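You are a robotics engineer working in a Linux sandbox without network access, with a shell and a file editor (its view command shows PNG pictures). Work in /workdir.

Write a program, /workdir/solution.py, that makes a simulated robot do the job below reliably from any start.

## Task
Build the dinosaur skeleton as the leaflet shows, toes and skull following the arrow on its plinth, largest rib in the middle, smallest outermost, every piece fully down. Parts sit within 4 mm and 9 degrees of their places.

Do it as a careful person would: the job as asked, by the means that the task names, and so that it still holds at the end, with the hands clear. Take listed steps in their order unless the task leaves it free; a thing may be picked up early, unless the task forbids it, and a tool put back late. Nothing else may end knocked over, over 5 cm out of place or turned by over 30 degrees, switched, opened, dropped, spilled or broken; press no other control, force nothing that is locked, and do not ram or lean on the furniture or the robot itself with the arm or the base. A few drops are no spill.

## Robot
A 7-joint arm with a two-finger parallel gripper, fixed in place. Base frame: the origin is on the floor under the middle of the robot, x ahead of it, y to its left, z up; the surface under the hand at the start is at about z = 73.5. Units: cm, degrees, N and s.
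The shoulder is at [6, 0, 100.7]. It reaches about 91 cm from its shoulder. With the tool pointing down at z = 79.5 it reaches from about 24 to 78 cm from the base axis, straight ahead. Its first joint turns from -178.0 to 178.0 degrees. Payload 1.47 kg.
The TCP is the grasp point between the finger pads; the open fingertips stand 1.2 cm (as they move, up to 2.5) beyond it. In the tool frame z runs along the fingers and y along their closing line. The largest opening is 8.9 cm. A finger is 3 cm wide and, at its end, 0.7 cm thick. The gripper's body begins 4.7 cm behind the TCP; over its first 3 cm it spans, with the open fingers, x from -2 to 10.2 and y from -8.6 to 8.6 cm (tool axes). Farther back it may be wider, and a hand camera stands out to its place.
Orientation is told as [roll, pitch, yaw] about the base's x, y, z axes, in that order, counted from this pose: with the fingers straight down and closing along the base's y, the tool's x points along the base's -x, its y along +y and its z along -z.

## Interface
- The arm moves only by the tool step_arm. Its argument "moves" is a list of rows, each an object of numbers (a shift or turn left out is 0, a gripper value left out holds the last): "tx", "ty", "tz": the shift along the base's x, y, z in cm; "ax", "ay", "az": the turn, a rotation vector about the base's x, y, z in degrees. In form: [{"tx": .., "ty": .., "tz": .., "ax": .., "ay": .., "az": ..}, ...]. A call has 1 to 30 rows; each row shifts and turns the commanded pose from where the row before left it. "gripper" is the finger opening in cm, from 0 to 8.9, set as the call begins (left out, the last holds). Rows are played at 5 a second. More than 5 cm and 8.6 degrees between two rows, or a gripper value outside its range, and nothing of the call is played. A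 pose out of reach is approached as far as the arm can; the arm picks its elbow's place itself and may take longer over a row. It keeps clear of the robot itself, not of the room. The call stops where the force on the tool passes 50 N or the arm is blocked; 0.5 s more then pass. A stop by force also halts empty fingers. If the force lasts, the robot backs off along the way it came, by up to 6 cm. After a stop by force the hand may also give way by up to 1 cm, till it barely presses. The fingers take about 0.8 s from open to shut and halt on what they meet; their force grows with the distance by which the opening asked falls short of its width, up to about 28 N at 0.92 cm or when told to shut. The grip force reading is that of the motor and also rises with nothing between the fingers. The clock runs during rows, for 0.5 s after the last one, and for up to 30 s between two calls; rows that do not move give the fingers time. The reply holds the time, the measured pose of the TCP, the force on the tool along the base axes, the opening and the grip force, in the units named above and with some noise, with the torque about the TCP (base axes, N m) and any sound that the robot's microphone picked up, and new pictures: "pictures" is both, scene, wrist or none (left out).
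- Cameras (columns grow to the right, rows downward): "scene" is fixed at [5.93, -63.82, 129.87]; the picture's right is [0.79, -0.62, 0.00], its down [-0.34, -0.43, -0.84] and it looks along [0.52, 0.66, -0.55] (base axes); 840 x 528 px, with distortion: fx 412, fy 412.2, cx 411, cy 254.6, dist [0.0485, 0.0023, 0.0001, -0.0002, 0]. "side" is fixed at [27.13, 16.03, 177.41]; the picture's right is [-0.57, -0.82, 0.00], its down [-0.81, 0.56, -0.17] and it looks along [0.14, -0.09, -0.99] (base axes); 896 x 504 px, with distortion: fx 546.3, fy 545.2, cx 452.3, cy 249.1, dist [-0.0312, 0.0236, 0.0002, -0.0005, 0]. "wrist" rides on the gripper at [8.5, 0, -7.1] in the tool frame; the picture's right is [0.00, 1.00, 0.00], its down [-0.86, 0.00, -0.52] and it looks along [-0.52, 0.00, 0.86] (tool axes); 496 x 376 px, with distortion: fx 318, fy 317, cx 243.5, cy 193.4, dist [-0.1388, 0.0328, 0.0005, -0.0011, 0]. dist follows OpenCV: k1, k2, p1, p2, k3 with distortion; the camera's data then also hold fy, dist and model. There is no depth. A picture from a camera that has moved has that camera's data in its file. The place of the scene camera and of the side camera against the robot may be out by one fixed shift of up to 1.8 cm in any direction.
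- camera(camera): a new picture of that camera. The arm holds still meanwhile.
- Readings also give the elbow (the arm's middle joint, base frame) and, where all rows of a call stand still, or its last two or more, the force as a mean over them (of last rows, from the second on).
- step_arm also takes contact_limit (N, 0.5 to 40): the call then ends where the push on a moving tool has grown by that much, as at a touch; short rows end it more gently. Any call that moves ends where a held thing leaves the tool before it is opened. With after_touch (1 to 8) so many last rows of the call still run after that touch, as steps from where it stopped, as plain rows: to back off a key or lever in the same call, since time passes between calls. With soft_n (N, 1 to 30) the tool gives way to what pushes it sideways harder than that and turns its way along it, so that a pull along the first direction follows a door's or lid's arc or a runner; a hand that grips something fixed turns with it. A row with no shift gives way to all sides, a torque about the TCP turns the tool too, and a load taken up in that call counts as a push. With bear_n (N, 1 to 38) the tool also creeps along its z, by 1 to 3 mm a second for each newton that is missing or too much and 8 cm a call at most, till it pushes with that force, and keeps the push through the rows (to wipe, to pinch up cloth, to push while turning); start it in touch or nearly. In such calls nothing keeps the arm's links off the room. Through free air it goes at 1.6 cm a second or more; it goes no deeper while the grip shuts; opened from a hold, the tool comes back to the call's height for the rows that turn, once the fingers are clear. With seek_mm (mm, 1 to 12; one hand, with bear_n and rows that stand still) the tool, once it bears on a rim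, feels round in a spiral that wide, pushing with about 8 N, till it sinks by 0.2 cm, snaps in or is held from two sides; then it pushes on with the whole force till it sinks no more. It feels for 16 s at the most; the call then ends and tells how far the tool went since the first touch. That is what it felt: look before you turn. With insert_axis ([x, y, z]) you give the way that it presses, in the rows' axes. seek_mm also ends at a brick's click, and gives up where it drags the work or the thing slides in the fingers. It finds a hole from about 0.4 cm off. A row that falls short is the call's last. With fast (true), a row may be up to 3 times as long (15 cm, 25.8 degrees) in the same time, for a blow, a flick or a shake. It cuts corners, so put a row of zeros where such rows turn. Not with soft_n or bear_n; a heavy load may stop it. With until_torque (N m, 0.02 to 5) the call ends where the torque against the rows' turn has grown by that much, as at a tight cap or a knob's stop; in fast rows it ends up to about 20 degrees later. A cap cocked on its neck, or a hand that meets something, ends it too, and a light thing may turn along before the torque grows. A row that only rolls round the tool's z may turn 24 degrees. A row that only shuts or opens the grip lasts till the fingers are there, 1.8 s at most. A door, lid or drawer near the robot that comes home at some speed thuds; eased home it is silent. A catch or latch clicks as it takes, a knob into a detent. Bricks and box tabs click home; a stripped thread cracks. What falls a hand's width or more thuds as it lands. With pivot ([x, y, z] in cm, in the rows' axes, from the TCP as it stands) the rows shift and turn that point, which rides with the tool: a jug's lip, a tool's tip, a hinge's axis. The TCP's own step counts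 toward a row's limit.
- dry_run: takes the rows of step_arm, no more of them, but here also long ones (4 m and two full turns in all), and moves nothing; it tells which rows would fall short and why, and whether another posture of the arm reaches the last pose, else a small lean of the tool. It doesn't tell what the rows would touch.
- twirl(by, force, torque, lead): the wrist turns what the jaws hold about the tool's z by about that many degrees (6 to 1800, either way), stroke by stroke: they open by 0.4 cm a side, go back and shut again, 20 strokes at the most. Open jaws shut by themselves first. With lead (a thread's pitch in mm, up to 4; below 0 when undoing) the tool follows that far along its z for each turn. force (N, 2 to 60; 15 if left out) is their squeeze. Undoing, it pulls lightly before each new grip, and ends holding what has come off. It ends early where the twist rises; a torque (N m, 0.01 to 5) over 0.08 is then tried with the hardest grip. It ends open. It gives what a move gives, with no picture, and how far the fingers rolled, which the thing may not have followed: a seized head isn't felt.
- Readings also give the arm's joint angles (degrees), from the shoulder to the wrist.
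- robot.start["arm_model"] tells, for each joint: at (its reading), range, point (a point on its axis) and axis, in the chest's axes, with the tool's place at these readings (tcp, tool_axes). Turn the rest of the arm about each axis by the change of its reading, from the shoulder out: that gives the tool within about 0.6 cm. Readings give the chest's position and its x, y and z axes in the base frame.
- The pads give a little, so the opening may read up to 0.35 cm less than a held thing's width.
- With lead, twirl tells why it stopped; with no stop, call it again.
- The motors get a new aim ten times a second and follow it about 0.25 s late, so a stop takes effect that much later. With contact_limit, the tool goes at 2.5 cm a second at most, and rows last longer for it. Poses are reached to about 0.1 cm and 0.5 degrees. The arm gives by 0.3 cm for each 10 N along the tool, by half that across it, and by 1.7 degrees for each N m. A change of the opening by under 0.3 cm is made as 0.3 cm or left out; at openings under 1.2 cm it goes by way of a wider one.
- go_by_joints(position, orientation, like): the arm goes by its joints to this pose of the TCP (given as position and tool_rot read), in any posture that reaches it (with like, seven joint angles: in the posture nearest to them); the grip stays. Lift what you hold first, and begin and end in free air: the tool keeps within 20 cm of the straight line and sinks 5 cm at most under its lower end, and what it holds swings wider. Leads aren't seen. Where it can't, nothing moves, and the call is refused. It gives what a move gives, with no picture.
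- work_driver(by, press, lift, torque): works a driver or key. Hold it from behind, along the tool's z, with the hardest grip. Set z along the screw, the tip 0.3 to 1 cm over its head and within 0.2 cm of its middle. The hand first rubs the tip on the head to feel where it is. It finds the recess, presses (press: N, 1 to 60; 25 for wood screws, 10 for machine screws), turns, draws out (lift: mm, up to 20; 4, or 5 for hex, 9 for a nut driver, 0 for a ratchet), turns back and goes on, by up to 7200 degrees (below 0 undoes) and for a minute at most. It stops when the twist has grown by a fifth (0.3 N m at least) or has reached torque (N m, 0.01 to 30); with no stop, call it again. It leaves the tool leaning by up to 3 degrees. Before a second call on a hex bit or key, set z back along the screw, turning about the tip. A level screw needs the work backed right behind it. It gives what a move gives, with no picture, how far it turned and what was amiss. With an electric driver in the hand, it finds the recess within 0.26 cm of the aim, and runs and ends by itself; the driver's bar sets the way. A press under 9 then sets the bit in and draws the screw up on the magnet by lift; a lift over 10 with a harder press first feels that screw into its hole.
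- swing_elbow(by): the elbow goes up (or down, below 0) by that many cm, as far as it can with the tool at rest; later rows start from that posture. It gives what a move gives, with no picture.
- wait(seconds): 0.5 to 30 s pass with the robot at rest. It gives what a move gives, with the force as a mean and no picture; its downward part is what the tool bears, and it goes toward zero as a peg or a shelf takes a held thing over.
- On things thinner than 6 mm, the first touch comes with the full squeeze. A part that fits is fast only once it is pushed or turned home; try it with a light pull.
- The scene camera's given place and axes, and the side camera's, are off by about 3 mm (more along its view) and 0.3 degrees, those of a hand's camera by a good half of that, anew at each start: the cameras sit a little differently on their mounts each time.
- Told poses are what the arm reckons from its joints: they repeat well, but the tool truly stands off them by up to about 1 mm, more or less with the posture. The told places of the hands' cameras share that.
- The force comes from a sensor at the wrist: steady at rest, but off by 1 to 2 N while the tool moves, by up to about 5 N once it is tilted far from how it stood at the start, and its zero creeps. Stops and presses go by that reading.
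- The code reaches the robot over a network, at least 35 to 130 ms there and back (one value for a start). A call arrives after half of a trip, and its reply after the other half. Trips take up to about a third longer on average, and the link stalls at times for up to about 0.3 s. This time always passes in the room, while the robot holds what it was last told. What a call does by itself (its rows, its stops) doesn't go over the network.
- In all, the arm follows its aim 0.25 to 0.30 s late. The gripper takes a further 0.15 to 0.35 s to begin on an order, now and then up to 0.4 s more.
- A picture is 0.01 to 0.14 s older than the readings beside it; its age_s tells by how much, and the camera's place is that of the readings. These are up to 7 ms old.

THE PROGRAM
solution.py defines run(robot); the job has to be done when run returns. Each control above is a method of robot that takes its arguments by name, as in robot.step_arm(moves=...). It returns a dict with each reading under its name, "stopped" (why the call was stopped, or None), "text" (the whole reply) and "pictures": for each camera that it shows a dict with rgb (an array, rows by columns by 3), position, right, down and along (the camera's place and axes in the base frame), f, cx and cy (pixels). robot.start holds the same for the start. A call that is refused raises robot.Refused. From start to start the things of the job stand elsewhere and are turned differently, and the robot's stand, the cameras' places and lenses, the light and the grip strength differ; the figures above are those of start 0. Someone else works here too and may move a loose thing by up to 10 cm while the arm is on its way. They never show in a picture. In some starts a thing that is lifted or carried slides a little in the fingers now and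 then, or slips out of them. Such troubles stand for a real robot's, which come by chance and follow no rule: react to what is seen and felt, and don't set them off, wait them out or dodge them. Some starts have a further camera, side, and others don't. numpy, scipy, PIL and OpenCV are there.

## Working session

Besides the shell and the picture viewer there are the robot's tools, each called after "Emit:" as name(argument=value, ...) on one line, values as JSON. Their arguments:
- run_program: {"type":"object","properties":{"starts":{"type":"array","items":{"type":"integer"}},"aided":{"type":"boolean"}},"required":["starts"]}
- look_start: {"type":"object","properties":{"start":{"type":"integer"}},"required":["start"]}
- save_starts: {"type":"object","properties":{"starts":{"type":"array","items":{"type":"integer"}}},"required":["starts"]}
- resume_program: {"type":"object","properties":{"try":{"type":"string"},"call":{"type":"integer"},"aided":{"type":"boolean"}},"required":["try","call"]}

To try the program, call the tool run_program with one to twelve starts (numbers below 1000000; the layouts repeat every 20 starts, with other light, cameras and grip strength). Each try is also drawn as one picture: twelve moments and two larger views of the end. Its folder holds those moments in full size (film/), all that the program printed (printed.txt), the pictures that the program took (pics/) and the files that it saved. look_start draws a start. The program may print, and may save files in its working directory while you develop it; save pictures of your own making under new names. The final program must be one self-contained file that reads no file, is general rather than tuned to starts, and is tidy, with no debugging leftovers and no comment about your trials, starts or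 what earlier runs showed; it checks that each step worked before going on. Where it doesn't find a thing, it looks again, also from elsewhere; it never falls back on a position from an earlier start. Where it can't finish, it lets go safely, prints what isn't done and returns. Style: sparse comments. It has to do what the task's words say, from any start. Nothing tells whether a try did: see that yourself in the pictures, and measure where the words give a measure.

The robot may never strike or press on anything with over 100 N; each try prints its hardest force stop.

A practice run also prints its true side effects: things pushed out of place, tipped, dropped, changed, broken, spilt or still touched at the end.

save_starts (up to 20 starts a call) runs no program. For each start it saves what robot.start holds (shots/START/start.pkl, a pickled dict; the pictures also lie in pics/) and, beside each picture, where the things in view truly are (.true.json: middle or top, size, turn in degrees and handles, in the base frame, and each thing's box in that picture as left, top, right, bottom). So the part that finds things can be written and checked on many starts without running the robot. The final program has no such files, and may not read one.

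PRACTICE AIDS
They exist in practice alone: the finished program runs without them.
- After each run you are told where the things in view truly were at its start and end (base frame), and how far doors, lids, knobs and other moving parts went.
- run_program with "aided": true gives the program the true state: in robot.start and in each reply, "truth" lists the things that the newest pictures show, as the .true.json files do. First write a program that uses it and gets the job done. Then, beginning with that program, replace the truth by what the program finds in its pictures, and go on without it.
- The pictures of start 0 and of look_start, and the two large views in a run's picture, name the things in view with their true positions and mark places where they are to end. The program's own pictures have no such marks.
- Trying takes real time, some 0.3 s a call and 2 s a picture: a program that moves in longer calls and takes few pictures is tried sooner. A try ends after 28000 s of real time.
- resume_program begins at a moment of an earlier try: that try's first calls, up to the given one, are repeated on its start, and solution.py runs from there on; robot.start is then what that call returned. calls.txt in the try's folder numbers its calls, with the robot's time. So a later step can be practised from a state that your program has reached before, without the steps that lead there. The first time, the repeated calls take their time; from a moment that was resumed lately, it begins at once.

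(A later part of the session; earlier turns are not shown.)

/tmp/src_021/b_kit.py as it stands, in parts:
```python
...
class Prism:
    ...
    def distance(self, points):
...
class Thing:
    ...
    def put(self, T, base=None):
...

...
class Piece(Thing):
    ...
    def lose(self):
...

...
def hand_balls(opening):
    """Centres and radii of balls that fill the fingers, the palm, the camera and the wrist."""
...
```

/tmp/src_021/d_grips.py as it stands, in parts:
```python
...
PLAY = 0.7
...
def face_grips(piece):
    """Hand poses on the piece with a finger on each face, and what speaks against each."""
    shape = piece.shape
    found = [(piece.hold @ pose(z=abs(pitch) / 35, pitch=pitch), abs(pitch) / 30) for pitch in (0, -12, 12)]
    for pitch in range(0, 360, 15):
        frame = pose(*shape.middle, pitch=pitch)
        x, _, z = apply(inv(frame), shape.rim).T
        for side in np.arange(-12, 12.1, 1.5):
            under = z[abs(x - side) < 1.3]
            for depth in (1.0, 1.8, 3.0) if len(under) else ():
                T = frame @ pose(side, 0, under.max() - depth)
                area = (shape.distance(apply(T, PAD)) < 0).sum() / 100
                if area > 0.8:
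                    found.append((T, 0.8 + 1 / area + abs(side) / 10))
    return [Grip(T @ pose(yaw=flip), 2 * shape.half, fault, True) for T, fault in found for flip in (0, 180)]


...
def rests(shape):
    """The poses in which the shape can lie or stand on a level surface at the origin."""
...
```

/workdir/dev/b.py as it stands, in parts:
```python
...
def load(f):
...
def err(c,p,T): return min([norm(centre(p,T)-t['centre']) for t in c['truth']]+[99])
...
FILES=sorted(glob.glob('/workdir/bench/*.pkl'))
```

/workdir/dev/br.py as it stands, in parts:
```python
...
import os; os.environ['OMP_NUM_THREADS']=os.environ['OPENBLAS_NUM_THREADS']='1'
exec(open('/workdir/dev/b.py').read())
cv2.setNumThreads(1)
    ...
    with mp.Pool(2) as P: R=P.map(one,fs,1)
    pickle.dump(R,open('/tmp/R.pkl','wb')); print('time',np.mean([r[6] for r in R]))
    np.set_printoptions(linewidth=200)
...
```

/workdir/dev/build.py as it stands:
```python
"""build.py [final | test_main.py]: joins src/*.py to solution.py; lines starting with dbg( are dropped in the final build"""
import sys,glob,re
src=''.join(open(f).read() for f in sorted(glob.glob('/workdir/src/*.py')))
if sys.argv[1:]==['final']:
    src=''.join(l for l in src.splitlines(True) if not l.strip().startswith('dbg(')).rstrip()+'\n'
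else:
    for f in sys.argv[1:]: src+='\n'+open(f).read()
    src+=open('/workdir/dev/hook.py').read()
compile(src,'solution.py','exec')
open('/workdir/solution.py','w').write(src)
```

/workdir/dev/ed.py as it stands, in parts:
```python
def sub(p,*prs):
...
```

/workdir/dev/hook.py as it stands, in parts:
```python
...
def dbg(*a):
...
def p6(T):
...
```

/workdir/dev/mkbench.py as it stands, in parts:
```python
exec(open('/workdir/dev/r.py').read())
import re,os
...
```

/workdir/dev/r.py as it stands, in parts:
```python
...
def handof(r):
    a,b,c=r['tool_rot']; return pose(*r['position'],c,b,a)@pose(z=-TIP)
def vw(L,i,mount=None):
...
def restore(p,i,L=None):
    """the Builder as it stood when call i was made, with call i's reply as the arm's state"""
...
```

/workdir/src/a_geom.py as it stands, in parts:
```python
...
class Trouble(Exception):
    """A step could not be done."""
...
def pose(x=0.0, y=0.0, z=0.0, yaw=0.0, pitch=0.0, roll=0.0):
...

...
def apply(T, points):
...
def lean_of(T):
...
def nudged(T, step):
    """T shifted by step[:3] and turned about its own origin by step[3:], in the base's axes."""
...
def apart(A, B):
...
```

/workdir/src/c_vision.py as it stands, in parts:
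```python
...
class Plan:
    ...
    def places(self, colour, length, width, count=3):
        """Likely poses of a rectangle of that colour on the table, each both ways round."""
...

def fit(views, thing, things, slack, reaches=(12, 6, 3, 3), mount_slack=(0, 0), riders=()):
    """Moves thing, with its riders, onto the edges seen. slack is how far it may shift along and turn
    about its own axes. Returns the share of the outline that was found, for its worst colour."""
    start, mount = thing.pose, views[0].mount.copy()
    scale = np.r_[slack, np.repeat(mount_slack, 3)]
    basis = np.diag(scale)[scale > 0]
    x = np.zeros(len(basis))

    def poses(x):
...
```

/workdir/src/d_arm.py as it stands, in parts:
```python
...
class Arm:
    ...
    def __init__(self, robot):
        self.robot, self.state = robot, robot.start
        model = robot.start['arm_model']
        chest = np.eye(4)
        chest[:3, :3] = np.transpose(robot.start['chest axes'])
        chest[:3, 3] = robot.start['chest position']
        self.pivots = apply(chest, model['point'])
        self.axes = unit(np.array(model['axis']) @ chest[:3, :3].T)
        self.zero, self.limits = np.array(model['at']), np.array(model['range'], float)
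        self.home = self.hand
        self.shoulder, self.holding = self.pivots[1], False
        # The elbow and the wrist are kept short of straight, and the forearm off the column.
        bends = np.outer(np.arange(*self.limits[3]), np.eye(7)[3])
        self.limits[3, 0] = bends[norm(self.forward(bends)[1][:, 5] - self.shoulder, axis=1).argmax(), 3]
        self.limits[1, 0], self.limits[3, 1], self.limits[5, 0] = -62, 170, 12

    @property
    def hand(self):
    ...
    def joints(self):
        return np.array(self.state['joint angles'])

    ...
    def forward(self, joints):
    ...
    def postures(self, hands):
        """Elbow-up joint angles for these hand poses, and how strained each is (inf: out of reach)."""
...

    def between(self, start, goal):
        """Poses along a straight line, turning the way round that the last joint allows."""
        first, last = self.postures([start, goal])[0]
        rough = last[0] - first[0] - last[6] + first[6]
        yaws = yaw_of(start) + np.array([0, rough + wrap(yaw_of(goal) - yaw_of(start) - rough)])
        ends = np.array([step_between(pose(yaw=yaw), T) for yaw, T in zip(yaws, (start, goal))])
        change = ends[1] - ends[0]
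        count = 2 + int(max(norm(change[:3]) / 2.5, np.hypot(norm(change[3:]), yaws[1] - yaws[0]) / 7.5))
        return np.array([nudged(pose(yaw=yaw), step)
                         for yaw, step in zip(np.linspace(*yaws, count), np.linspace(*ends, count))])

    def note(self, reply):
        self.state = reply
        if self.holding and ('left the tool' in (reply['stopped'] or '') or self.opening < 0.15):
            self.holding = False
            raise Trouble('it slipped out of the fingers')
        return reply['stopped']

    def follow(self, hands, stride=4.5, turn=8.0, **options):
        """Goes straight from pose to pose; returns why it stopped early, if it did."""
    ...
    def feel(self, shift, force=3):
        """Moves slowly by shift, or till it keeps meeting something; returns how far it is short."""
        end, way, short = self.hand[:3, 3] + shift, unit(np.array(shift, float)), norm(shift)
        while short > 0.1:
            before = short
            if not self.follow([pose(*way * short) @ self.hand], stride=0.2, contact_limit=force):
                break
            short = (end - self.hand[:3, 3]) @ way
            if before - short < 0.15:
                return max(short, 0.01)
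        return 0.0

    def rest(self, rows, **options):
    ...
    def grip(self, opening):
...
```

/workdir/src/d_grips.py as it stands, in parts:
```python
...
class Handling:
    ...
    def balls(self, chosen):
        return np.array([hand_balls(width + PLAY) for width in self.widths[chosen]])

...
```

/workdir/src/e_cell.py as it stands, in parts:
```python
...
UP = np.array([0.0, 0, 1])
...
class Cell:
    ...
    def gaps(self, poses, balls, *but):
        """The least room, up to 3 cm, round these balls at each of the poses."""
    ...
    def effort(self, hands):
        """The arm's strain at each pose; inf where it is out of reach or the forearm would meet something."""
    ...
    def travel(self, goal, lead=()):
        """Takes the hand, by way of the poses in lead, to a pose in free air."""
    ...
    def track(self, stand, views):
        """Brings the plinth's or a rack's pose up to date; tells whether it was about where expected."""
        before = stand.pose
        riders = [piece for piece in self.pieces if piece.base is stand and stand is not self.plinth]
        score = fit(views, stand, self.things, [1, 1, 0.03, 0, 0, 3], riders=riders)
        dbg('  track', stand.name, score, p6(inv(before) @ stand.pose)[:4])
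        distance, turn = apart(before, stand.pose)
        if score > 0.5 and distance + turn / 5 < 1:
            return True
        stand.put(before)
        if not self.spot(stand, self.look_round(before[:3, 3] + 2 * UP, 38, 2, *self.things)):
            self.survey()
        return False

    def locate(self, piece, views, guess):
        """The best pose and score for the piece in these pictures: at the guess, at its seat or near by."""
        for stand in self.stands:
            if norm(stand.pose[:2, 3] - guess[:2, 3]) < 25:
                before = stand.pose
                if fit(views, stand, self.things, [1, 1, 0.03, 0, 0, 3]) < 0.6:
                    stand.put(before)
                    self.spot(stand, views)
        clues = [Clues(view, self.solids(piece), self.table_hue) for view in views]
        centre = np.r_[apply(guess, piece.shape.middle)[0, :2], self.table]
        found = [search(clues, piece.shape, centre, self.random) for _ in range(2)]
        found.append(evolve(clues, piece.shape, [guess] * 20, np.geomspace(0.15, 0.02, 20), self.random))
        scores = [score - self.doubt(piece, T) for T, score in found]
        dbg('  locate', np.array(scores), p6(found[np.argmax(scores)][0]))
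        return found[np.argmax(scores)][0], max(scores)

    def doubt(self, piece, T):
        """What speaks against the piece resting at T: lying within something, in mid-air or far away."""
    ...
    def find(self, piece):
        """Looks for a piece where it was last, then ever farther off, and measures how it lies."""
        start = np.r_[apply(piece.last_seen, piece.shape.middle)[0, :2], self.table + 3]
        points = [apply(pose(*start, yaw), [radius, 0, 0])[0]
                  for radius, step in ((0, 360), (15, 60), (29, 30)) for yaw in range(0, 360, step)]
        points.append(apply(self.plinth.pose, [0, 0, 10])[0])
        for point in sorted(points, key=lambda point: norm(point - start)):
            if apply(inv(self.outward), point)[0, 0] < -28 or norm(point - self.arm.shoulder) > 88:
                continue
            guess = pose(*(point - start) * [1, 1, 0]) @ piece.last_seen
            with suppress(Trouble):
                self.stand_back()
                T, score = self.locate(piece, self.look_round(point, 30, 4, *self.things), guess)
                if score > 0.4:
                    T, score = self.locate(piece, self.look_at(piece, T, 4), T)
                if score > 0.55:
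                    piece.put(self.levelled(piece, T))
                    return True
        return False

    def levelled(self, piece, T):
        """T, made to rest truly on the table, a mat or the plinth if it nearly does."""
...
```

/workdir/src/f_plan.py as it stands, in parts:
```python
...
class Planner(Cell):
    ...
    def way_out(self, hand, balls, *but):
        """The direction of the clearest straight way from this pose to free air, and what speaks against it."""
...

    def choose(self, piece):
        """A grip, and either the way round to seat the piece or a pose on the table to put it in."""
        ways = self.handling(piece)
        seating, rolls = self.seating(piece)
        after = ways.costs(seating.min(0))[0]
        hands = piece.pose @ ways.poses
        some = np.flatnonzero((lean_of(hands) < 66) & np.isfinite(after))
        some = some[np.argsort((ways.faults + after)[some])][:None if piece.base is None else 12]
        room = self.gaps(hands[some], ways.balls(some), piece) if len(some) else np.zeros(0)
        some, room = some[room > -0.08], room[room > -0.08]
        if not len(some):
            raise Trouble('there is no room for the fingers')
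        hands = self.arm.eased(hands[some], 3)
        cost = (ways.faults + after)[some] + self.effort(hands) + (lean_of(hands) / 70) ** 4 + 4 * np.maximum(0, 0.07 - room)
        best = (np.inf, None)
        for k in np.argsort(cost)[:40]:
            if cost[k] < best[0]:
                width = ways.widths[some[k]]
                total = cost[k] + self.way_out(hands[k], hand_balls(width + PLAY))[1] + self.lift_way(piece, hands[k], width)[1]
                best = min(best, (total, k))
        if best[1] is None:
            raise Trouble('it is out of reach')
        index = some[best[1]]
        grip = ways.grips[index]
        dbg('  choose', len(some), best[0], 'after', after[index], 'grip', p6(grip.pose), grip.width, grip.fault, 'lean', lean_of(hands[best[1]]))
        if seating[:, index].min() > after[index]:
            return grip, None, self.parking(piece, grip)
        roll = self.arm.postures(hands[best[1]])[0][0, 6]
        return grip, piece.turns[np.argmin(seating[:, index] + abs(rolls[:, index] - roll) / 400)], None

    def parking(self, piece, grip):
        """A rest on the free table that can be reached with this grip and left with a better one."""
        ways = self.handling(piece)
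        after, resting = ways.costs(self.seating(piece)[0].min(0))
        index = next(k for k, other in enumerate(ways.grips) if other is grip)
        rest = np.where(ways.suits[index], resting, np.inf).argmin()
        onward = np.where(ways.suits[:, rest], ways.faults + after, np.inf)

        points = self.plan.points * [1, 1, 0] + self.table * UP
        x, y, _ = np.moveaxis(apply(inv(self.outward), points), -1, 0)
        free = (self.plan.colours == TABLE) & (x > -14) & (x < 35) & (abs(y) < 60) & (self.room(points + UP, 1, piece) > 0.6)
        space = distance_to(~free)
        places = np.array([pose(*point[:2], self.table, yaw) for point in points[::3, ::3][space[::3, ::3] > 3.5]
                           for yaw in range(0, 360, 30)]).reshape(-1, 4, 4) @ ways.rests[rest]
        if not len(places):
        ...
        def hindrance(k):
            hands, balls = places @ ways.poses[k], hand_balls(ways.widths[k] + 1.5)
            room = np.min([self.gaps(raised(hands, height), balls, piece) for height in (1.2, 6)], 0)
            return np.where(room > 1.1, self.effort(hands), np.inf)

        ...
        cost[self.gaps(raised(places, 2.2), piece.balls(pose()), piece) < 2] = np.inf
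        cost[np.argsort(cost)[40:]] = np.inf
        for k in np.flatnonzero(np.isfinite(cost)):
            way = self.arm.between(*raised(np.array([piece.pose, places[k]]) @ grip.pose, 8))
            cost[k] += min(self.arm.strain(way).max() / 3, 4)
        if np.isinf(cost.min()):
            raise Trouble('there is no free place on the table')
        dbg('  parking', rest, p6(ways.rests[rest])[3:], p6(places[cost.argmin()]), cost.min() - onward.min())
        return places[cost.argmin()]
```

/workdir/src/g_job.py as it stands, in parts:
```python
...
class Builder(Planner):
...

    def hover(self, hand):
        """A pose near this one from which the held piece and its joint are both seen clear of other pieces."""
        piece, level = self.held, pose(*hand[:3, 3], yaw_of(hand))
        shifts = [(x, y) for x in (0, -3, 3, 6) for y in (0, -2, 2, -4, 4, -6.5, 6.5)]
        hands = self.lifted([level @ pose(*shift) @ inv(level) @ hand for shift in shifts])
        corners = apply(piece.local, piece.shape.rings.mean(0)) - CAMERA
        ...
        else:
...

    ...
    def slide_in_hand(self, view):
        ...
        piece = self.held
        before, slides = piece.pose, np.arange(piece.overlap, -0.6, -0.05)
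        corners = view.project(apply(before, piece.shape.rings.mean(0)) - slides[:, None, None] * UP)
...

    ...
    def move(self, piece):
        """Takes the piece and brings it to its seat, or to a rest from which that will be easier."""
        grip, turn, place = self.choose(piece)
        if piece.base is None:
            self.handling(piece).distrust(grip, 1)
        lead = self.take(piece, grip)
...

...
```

```bash
cd /workdir && cat > /tmp/q.py <<'E'
exec(open('/workdir/dev/r.py').read())
np.set_printoptions(precision=0,suppress=True,linewidth=220)
for run,n in (('022_start203',262),('021_start214',298),('020_start209',168)):
    b,L=restore(run,n)
    for i in range(n-3,n+1):
        name,k,r=L[i]; print(i,name,len(k.get('moves',[])),np.array(r['position']),np.array(r['tool_rot']),np.array(r['joint angles']),b.arm.postures(handof(r))[0][0])
    print(L[n][2]['text'][:260].replace('\n',' '))
E
python3 /tmp/q.py; for f in runs/019*/log.txt runs/02*/log.txt; do sed -n '/===== skull/,/=====/p' $f | grep -E "choose|slid|in hand" | head -3 | tr -s ' ' | sed 's/.*grip//; s/.*in hand 0 0//; s/.*slid/slid/' | tr '\n' ' ' | cut -c1-110; echo; done | grep .
```

```text
259 step_arm 1 [52. 14. 90.] [  0. -36. -40.] [ 22.   0.   6. 135. -53.  42. -73.] [ 27.   0.   0. 135. -53.  42. -73.]
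260 step_arm 5 [52. 14. 90.] [  0. -36. -40.] [ 22.   0.   6. 135. -53.  42. -73.] [ 27.   0.   0. 135. -53.  42. -73.]
261 step_arm 30 [55. -2. 87.] [-38.   7. 102.] [ -70.   11.   55.  135. -116.   -5.  175.] [-14.   3.   0. 150. -45. -15. 109.]
262 step_arm 13 [56. -7. 87.] [-22. -39.  46.] [-106.  118.   93.  144. -120.   73.  175.] [ -7.   4.   0. 138. 107.  14.  33.]
time_s: 567.8 position: [55.59, -7.03, 86.56] tool_rot: [-21.8, -38.8, 45.8] ft_force: [-0.1, 0.4, -0.5] torque: [-0.02, -0.05, -0.04] grip_width: 3.28 grasp_force: 0.1 joint angles: [-106.0, 117.7, 93.3, 144.2, -119.6, 73.0, 175.2] elbow: [3.9, -26.49, 87.29]
295 step_arm 5 [ 26. -32.  77.] [  42.   53. -148.] [   8.  -76. -112.  164.   22.  -11. -152.] [-85.  15.   0. 157. 108.  61. 162.]
296 step_arm 30 [ 30. -42.  86.] [-19. -19.  -2.] [ 101.  -16. -163.  114. -176.  -24.  -61.] [-57.   1.   0. 146.  27.   8. 102.]
297 step_arm 30 [ 31. -42.  86.] [-22. -11.  11.] [ 113.  -18. -175.  110. -176.  -27.  -74.] [-59.   2.   0. 144.  12.   9. 100.]
298 step_arm 1 [ 31. -42.  86.] [-22. -11.  11.] [ 113.  -18. -175.  111. -176.  -26.  -74.] [-59.   3.   0. 144.  14.   8.  99.]
time_s: 647.9 position: [30.55, -42.47, 85.63] tool_rot: [-22.5, -10.8, 11.3] ft_force: [-0.1, -0.3, 0.7] torque: [0.1, 0.04, 0.02] grip_width: 1.52 grasp_force: 23.2 joint angles: [113.3, -18.5, -174.7, 110.8, -176.5, -26.2, -74.1] elbow: [12.11, -12.9, 126.7
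165 step_arm 6 [53. 10. 76.] [   0.   45. -178.] [-107.  -57.  117.  150.  -26.  -50.   67.] [ 20.  31.   0. 151.  18. -47.   1.]
166 step_arm 1 [53. 10. 76.] [   0.   45. -178.] [-107.  -57.  117.  150.  -26.  -50.   67.] [ 20.  31.   0. 151.  18. -47.   1.]
167 step_arm 5 [53. 10. 76.] [   0.   45. -178.] [-107.  -56.  117.  150.  -26.  -50.   67.] [ 20.  31.   0. 151.  18. -47.   1.]
168 step_arm 20 [55.  1. 81.] [-18. -24. 140.] [-163.  -70.  120.   74. -103.  -95.  176.] [ -9.  24.   0. 113.  33.  58.  13.]
time_s: 391.7 position: [55.28, 1.35, 81.3] tool_rot: [-18.2, -23.9, 139.5] ft_force: [0.0, 1.4, 0.7] torque: [-0.22, -0.02, 0.02] grip_width: 1.27 grasp_force: 19.4 joint angles: [-162.9, -70.2, 119.6, 74.4, -103.3, -94.6, 175.5] elbow: [34.5, 4.0, 108.21] ou
 [ 0.6 0. -0.5 0. 0. 0. ] 1.5 0.0 lean 4.0 [530 1073] in hand 0.1 0.5 [ 0. 0. -0.09] 
 [ 0.6 0. -0.5 180. 0. 0. ] 1.5 0.0 lean 4.0 [407 759] in hand 0.1 0.0 [ 0. -0. -0.1] 
 [ 0.6 0. -0.5 180. 0. 0. ] 1.5 0.0 lean 4.0 [380 750] in hand 0.0 0.0 [ 0. -0. -0.] 
 [ 0.6 0. -0.5 0. 0. 0. ] 1.5 0.0 lean 4.0 [424 802] in hand -0.1 0.5 [-0. 0. 0.13] 
 [ 0.6 0. -0.5 180. 0. 0. ] 1.5 0.0 lean 4.0 [397 746] in hand 1.4 0.67 [-0. 0.02 -1.41] 
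 [ 0.6 0. -0.5 180. 0. 0. ] 1.5 0.0 lean 5.94 [379 770] in hand 0.0 0.0 [ 0. 0. -0.] 
 [ 0.6 0. -0.5 0. 0. 0. ] 1.5 0.0 lean 4.0 [514 1068] in hand -0.15 0.5 [ 0. -0. 0.15] 
 [ 0.6 0. -0.5 0. 0. 0. ] 1.5 0.0 lean 4.0 [465 936] in hand -0.1 0.5 [-0. 0. 0.15] 
 [ 0.6 0. -0.5 180. 0. 0. ] 1.5 0.0 lean 4.0 [1046 2324] in hand 0.0 0.0 [0. 0. 0.] 
 [ 0.6 0. -0.5 0. 0. 0. ] 1.5 0.0 lean 4.0 [490 1030] in hand -0.05 0.5 [-0. -0. 0.1] 
 [ 0.6 0. -0.5 180. 0. 0. ] 1.5 0.0 lean 4.0 [556 1092] in hand 0.0 0.0 [ 0. 0. -0.]  [ 0.85 -0.43 1.3 -180. 0
 [ 0.6 0. -0.5 180. 0. 0. ] 1.5 0.0 lean 4.0  [ 0.71 0. 1.42 180. 15. 180. ] 1.5 1.02 lean 41.57  [ 0.62 0. 1.
 [ 0.6 0. -0.5 180. 0. 0. ] 1.5 0.0 lean 4.0  [ 0.81 0. 0.79 180. 0. 0. ] 1.5 1.03 lean 18.16  [ 0. 0.01 -0.3 
 [ 0.6 0. -0.5 0. 0. 0. ] 1.5 0.0 lean 4.0  [ 2.15 -0.42 0.71 -135. 0. -90. ] 1.4 2.37 lean 45.0  [ 0.94 0. 1.
 [ 0.6 0. -0.5 0. 0. 0. ] 1.5 0.0 lean 4.0  [-0. -0. 0.18] 
 [ 0.6 0. -0.5 0. 0. 0. ] 1.5 0.0 lean 4.0  [ 0.92 0.38 0.14 -122.64 63.58 -35.58] 5.2 1.59 lean 22.0  [ 0.13 
 [ 0.6 0. -0.5 0. 0. 0. ] 1.5 0.0 lean 4.0  [-0.46 -0.66 1.3 58. 0. 90. ] 2.6 1.55 lean 58.0  [-0.46 -0.66 1.3
 [ 0.6 0. -0.5 0. 0. 0. ] 1.5 0.0 lean 4.0  [-0. 0. 0.05] 
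 [ 0.6 0. -0.5 180. 0. 0. ] 1.5 0.0 lean 4.0  [ 0. 0.03 -0.07] 
 [ 0.6 0. -0.16 0. -12. 0. ] 1.5 0.4 lean 8.0 slid -0.58  [ 0.01 -0. 0.54] 
```

```bash
cd /workdir && python3 - <<'E'
exec(open('dev/ed.py').read())
s=open('src/d_arm.py').read()
a=s.index('    def between('); b=s.index('    def note(')
s=s[:a]+'''    def between(self, start, goal):
        """Poses along a straight line, turning as the hand would if each joint moved evenly."""
        first, last = self.postures([start, goal])[0]
        count = 2 + int(max(apart(start, goal)[0] / 2.5, norm(last - first) / 7.5))
        hands = self.forward(np.linspace(first, last, count))[0]
        hands[:, :3, 3] = np.linspace(start[:3, 3], goal[:3, 3], count)
        return np.array([start, *hands[1:-1], goal])

'''+s[b:]
s=s.replace('''        # The elbow and the wrist are kept short of straight, and the forearm off the column.
''','''        # The elbow and the wrist are kept short of straight, and the elbow short of folded.
''').replace('''        self.limits[1, 0], self.limits[3, 1], self.limits[5, 0] = -62, 170, 12
''','''        self.limits[3, 1], self.limits[5, 0] = 178, 12
''')
open('src/d_arm.py','w').write(s)
sub('d_grips.py','''np.array([hand_balls(width + PLAY) for width in self.widths[chosen]])''','''np.array([np.r_[hand_balls(width), hand_balls(width + PLAY)] for width in self.widths[chosen]])''')
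sub('g_job.py','np.arange(piece.overlap, -0.6, -0.05)','np.arange(piece.overlap, -0.2, -0.05)')
sub('c_vision.py','mount_slack=(0, 0), riders=()):','mount_slack=(0, 0), riders=(), unseen=0.0):','''            return 0.0
        # A mat''','''            return unseen
        # A mat''')
sub('e_cell.py','[1, 1, 0.03, 0, 0, 3], riders=riders)','[1, 1, 0.03, 0, 0, 3], riders=riders, unseen=1.0)')
E
python3 dev/mkbench.py 022; ls bench/022_start216* | tail -n +7 | xargs rm; cat > /tmp/q.py <<'E'
exec(open('/workdir/dev/b.py').read())
R=pickle.load(open('/tmp/R.pkl','rb')); items=[(r[0],r[5],r[2]) for r in R]+[(f,None,None) for f in FILES if '022_' in f]
out=[]
for f,T,s in items:
    c,b,p=load(f)
    if T is None: T,s=c['T'],c['score']
    if s<.38: continue
    p.put(T); sh=fit(c['vs'],p,b.things,[.2,.2,.2,3,3,3],(6,4,3)); out.append((f[17:-4].replace('_start',' '),s,sh,err(c,p,T),err(c,p,p.pose)))
print('true',[(o[0],round(float(o[1]),2),round(float(o[2]),2)) for o in out if o[3]<.7 and o[1]<.58])
print('false',sorted([(round(float(o[2]),2),round(float(o[1]),2),o[0]) for o in out if o[3]>=.7])[::-1][:14])
print(np.percentile([o[2] for o in out if o[3]<.7],[0,5,10,25,50,75]),np.mean([o[3:] for o in out if o[3]<.7],0))
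E
python3 /tmp/q.py
```

```text
true [('9 200_0405', 0.54, 0.44), ('0 203_0329', 0.55, 0.97), ('0 209_0218', 0.57, 0.35), ('1 215_0049', 0.55, 1.0), ('1 215_0272', 0.53, 0.48), ('1 215_0480', 0.49, 0.95), ('1 215_0548', 0.44, 0.93), ('1 216_0559', 0.42, 0.38), ('2 211_0397', 0.47, 0.82), ('2 211_0439', 0.45, 1.0), ('2 211_0448', 0.42, 0.96), ('2 211_0458', 0.44, 0.58), ('2 211_0718', 0.45, 0.83), ('2 211_0730', 0.46, 1.0), ('2 211_0913', 0.47, 0.85), ('2 211_0923', 0.43, 1.0), ('2 211_0956', 0.41, 0.59), ('2 211_0968', 0.46, 0.68), ('2 211_0977', 0.42, 0.63), ('2 211_0989', 0.42, 0.35), ('2 211_1002', 0.42, 0.68), ('2 214_0396', 0.54, 0.5), ('2 216_0162', 0.53, 0.66), ('2 216_0183', 0.56, 0.67), ('2 216_0200', 0.54, 0.73)]
false [(0.85, 0.43, '1 211_0638'), (0.78, 0.41, '1 215_0516'), (0.68, 0.48, '1 216_0918'), (0.67, 0.42, '2 211_1144'), (0.61, 0.43, '2 211_0429'), (0.59, 0.45, '1 211_0677'), (0.57, 0.47, '2 211_0407'), (0.54, 0.39, '1 211_1037'), (0.53, 0.38, '1 216_0881'), (0.52, 0.48, '1 216_0796'), (0.52, 0.41, '1 216_0687'), (0.51, 0.41, '1 216_1226'), (0.51, 0.4, '1 211_0724'), (0.49, 0.44, '2 211_1010')]
[0.347 0.39  0.476 0.624 0.85  0.955] [0.142 0.133]
```

```bash
cd /workdir && python3 - <<'E'
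exec(open('dev/ed.py').read())
sub('d_grips.py','for depth in (1.0, 1.8, 3.0)','for depth in (0.55, 1.0, 1.8, 3.0)')
sub('e_cell.py','''        """The best pose and score for the piece in these pictures: at the guess, at its seat or near by."""''','''        """The best pose and score for the piece in these pictures, at the guess or near it."""''',
'''        scores = [score - self.doubt(piece, T) for T, score in found]
        dbg('  locate', np.array(scores), p6(found[np.argmax(scores)][0]))
        return found[np.argmax(scores)][0], max(scores)
''','''        for k, (T, score) in enumerate(found):
            piece.put(T)
            share = fit(views, piece, self.things, [0.2, 0.2, 0.2, 3, 3, 3], (6, 4, 3))
            found[k] = piece.pose if share > 0.8 else T, score + 0.35 * max(0, share - 0.6) - self.doubt(piece, T)
        piece.put(None)
        dbg('  locate', np.array([f[1] for f in found]), p6(max(found, key=lambda f: f[1])[0]))
        return max(found, key=lambda f: f[1])
''','if score > 0.55:\n                    piece.put(self.lev','if score > 0.54:\n                    piece.put(self.lev')
sub('f_plan.py','''    def choose(self, piece):
        """A grip, and either the way round to seat the piece or a pose on the table to put it in."""
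''','''    def choose(self, piece):
        """A grip, if there is room for one, and the way round to seat the piece, if that grip allows it."""
''','''            raise Trouble('there is no room for the fingers')
''','''            return None, None
''','''            raise Trouble('it is out of reach')
''','''            return None, None
''','return grip, None, self.parking(piece, grip)','return grip, None','/ 400)], None','/ 400)]',
'''        rest = np.where(ways.suits[index], resting, np.inf).argmin()
''','''        rest = np.where(ways.suits[index], np.minimum(resting, 50), 60 + lean_of(ways.rests @ grip.pose)).argmin()
''','for height in (1.2, 6)','for height in (1.8, 6)',
'''        return places[cost.argmin()]
''','''        return places[cost.argmin()]

    def stroke(self, piece, count=4000):
        """A pose of the shut hand, and a shift from there that pushes a hemmed-in piece towards the open."""
        rng, balls, rim = self.random, hand_balls(0), apply(piece.pose, piece.shape.rim)
        ways = np.array([pose(yaw=yaw)[:3, 0] for yaw in range(0, 360, 20)])
        slid = rim + ways[:, None] * np.arange(0.5, 4.1, 0.5)[:, None, None, None]
        scope = np.cumprod(self.room(slid + 0.2 * UP, 1, piece).min(2) > 0.1, 0).mean(0)
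        gain = 4 * scope + sum(self.room(slid[-1] + height * UP, 6, piece).mean(1) / height for height in (2, 5))

        picks = rng.integers(len(ways), size=count)
        hands = np.array([pose(yaw=towards, pitch=max(lean, 0)) @ pose(yaw=yaw)
                          for towards, lean, yaw in rng.uniform((0, -30, 0), (360, 62, 360), (count, 3))])
        centres = apply(hands, balls[:, :3])
        lowest = centres[np.arange(count), (centres[..., 2] - balls[:, 3]).argmin(1)]
        hands[:, :3, 3] = rng.choice(rim, count) + rng.uniform(0, 0.3, (count, 1)) * UP - 1.5 * ways[picks] - lowest
        before, after = ((piece.shape.distance(apply(inv(piece.pose), apply(hands, balls[:, :3]) + s * ways[picks, None]))
                          - balls[:, 3]).min(1) for s in (0, 1.5))
        hands, picks = (a[(before > 0.3) & (after < -0.2)] for a in (hands, picks))
        room = np.min([self.gaps(nudged(hands, np.c_[s * ways[picks], 0 * ways[picks]]), balls, piece) for s in range(6)], 0)
        lever = abs(np.cross(hands[:, :3, 3] - piece.middle, ways[picks])[:, 2])
        cost = np.where(room > 0.05, self.effort(hands) + lean_of(hands) / 60 + lever / 3 - gain[picks], np.inf)
        for k in np.argsort(cost)[:20]:
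            if np.isfinite(cost[k]) and self.way_out(hands[k], balls)[1] < 0.6:
                dbg('  stroke', p6(hands[k]), ways[picks[k]], cost[k])
                return hands[k], 5 * ways[picks[k]]
        raise Trouble('the fingers cannot get at it')
''')
sub('g_job.py','''        grip, turn, place = self.choose(piece)
        if piece.base is None:
''','''        grip, turn = self.choose(piece)
        if grip is None:
            return self.shove(piece)
        place = self.parking(piece, grip) if turn is None else None
        if piece.base is None:
''','''    def hover(self, hand):''','''    def shove(self, piece):
        if piece.base is not None:
            raise Trouble('there is no room for the fingers')
        arm, (start, shift) = self.arm, self.stroke(piece)
        outside = pose(*10 * self.way_out(start, hand_balls(0))[0]) @ start
        arm.grip(0)
        self.travel(outside)
        if not arm.follow([start], stride=0.5, contact_limit=4) or arm.feel(start[:3, 3] - arm.hand[:3, 3]) < 0.3:
            arm.feel(shift)
            arm.follow([start], stride=1)
        piece.lose()
        arm.follow([outside], stride=1)

    def hover(self, hand):''')
E
cat > /tmp/q.py <<'E'
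exec(open('/workdir/dev/b.py').read())
np.set_printoptions(precision=2,suppress=True,linewidth=220)
c,b,p=load([f for f in FILES if '022_start216_0172' in f][0]); p.put(b.levelled(p,c['T'])); t=time.time()
print(b.choose(p)[1] is not None,time.time()-t); b.stroke(p); print(time.time()-t); b.stroke(p)
# tail lying flat under the skeleton
c,b,p=load([f for f in FILES if '021_start216_0677' in f][0])
for x,y in ((0,0),(3,2),(-7,0),(-9,2),(5,-5)):
    p.put(b.plinth.pose@pose(x,y,2,40)@rests(p.shape)[0]); t=time.time(); print(x,y)
    if b.choose(p)[0] is None:
        try: b.stroke(p)
        except Trouble as e: print(e)
    print(time.time()-t)
E
python3 /tmp/q.py
```

```text
  choose 6 2.33 after 0.0 grip [-1.5   0.    2.05  0.    0.    0.  ] 0.5 1.74 lean 0.0
True 0.6615040302276611
  stroke [  43.69   -4.63   76.37 -169.38  -21.26  -20.59] [-0.5  -0.87  0.  ] -6.17
1.2699780464172363
  stroke [45.79 -3.54 75.95 65.02 -7.79 14.92] [-0.5  -0.87  0.  ] -5.94
0 0
the fingers cannot get at it
1.2010002136230469
3 2
the fingers cannot get at it
0.8676626682281494
-7 0
the fingers cannot get at it
0.7794325351715088
-9 2
  stroke [  41.17   -4.78   76.57 -116.61   35.3    34.84] [1. 0. 0.] -1.83
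0.777979850769043
5 -5
  choose 1 6.48 after 4.76 grip [ -0.8    0.24  -0.23   0.   -60.    90.  ] 3.4 1.5 lean 0.0
0.14040827751159668
```

```bash
cd /workdir && python3 dev/build.py
```

```text
(no output)
```

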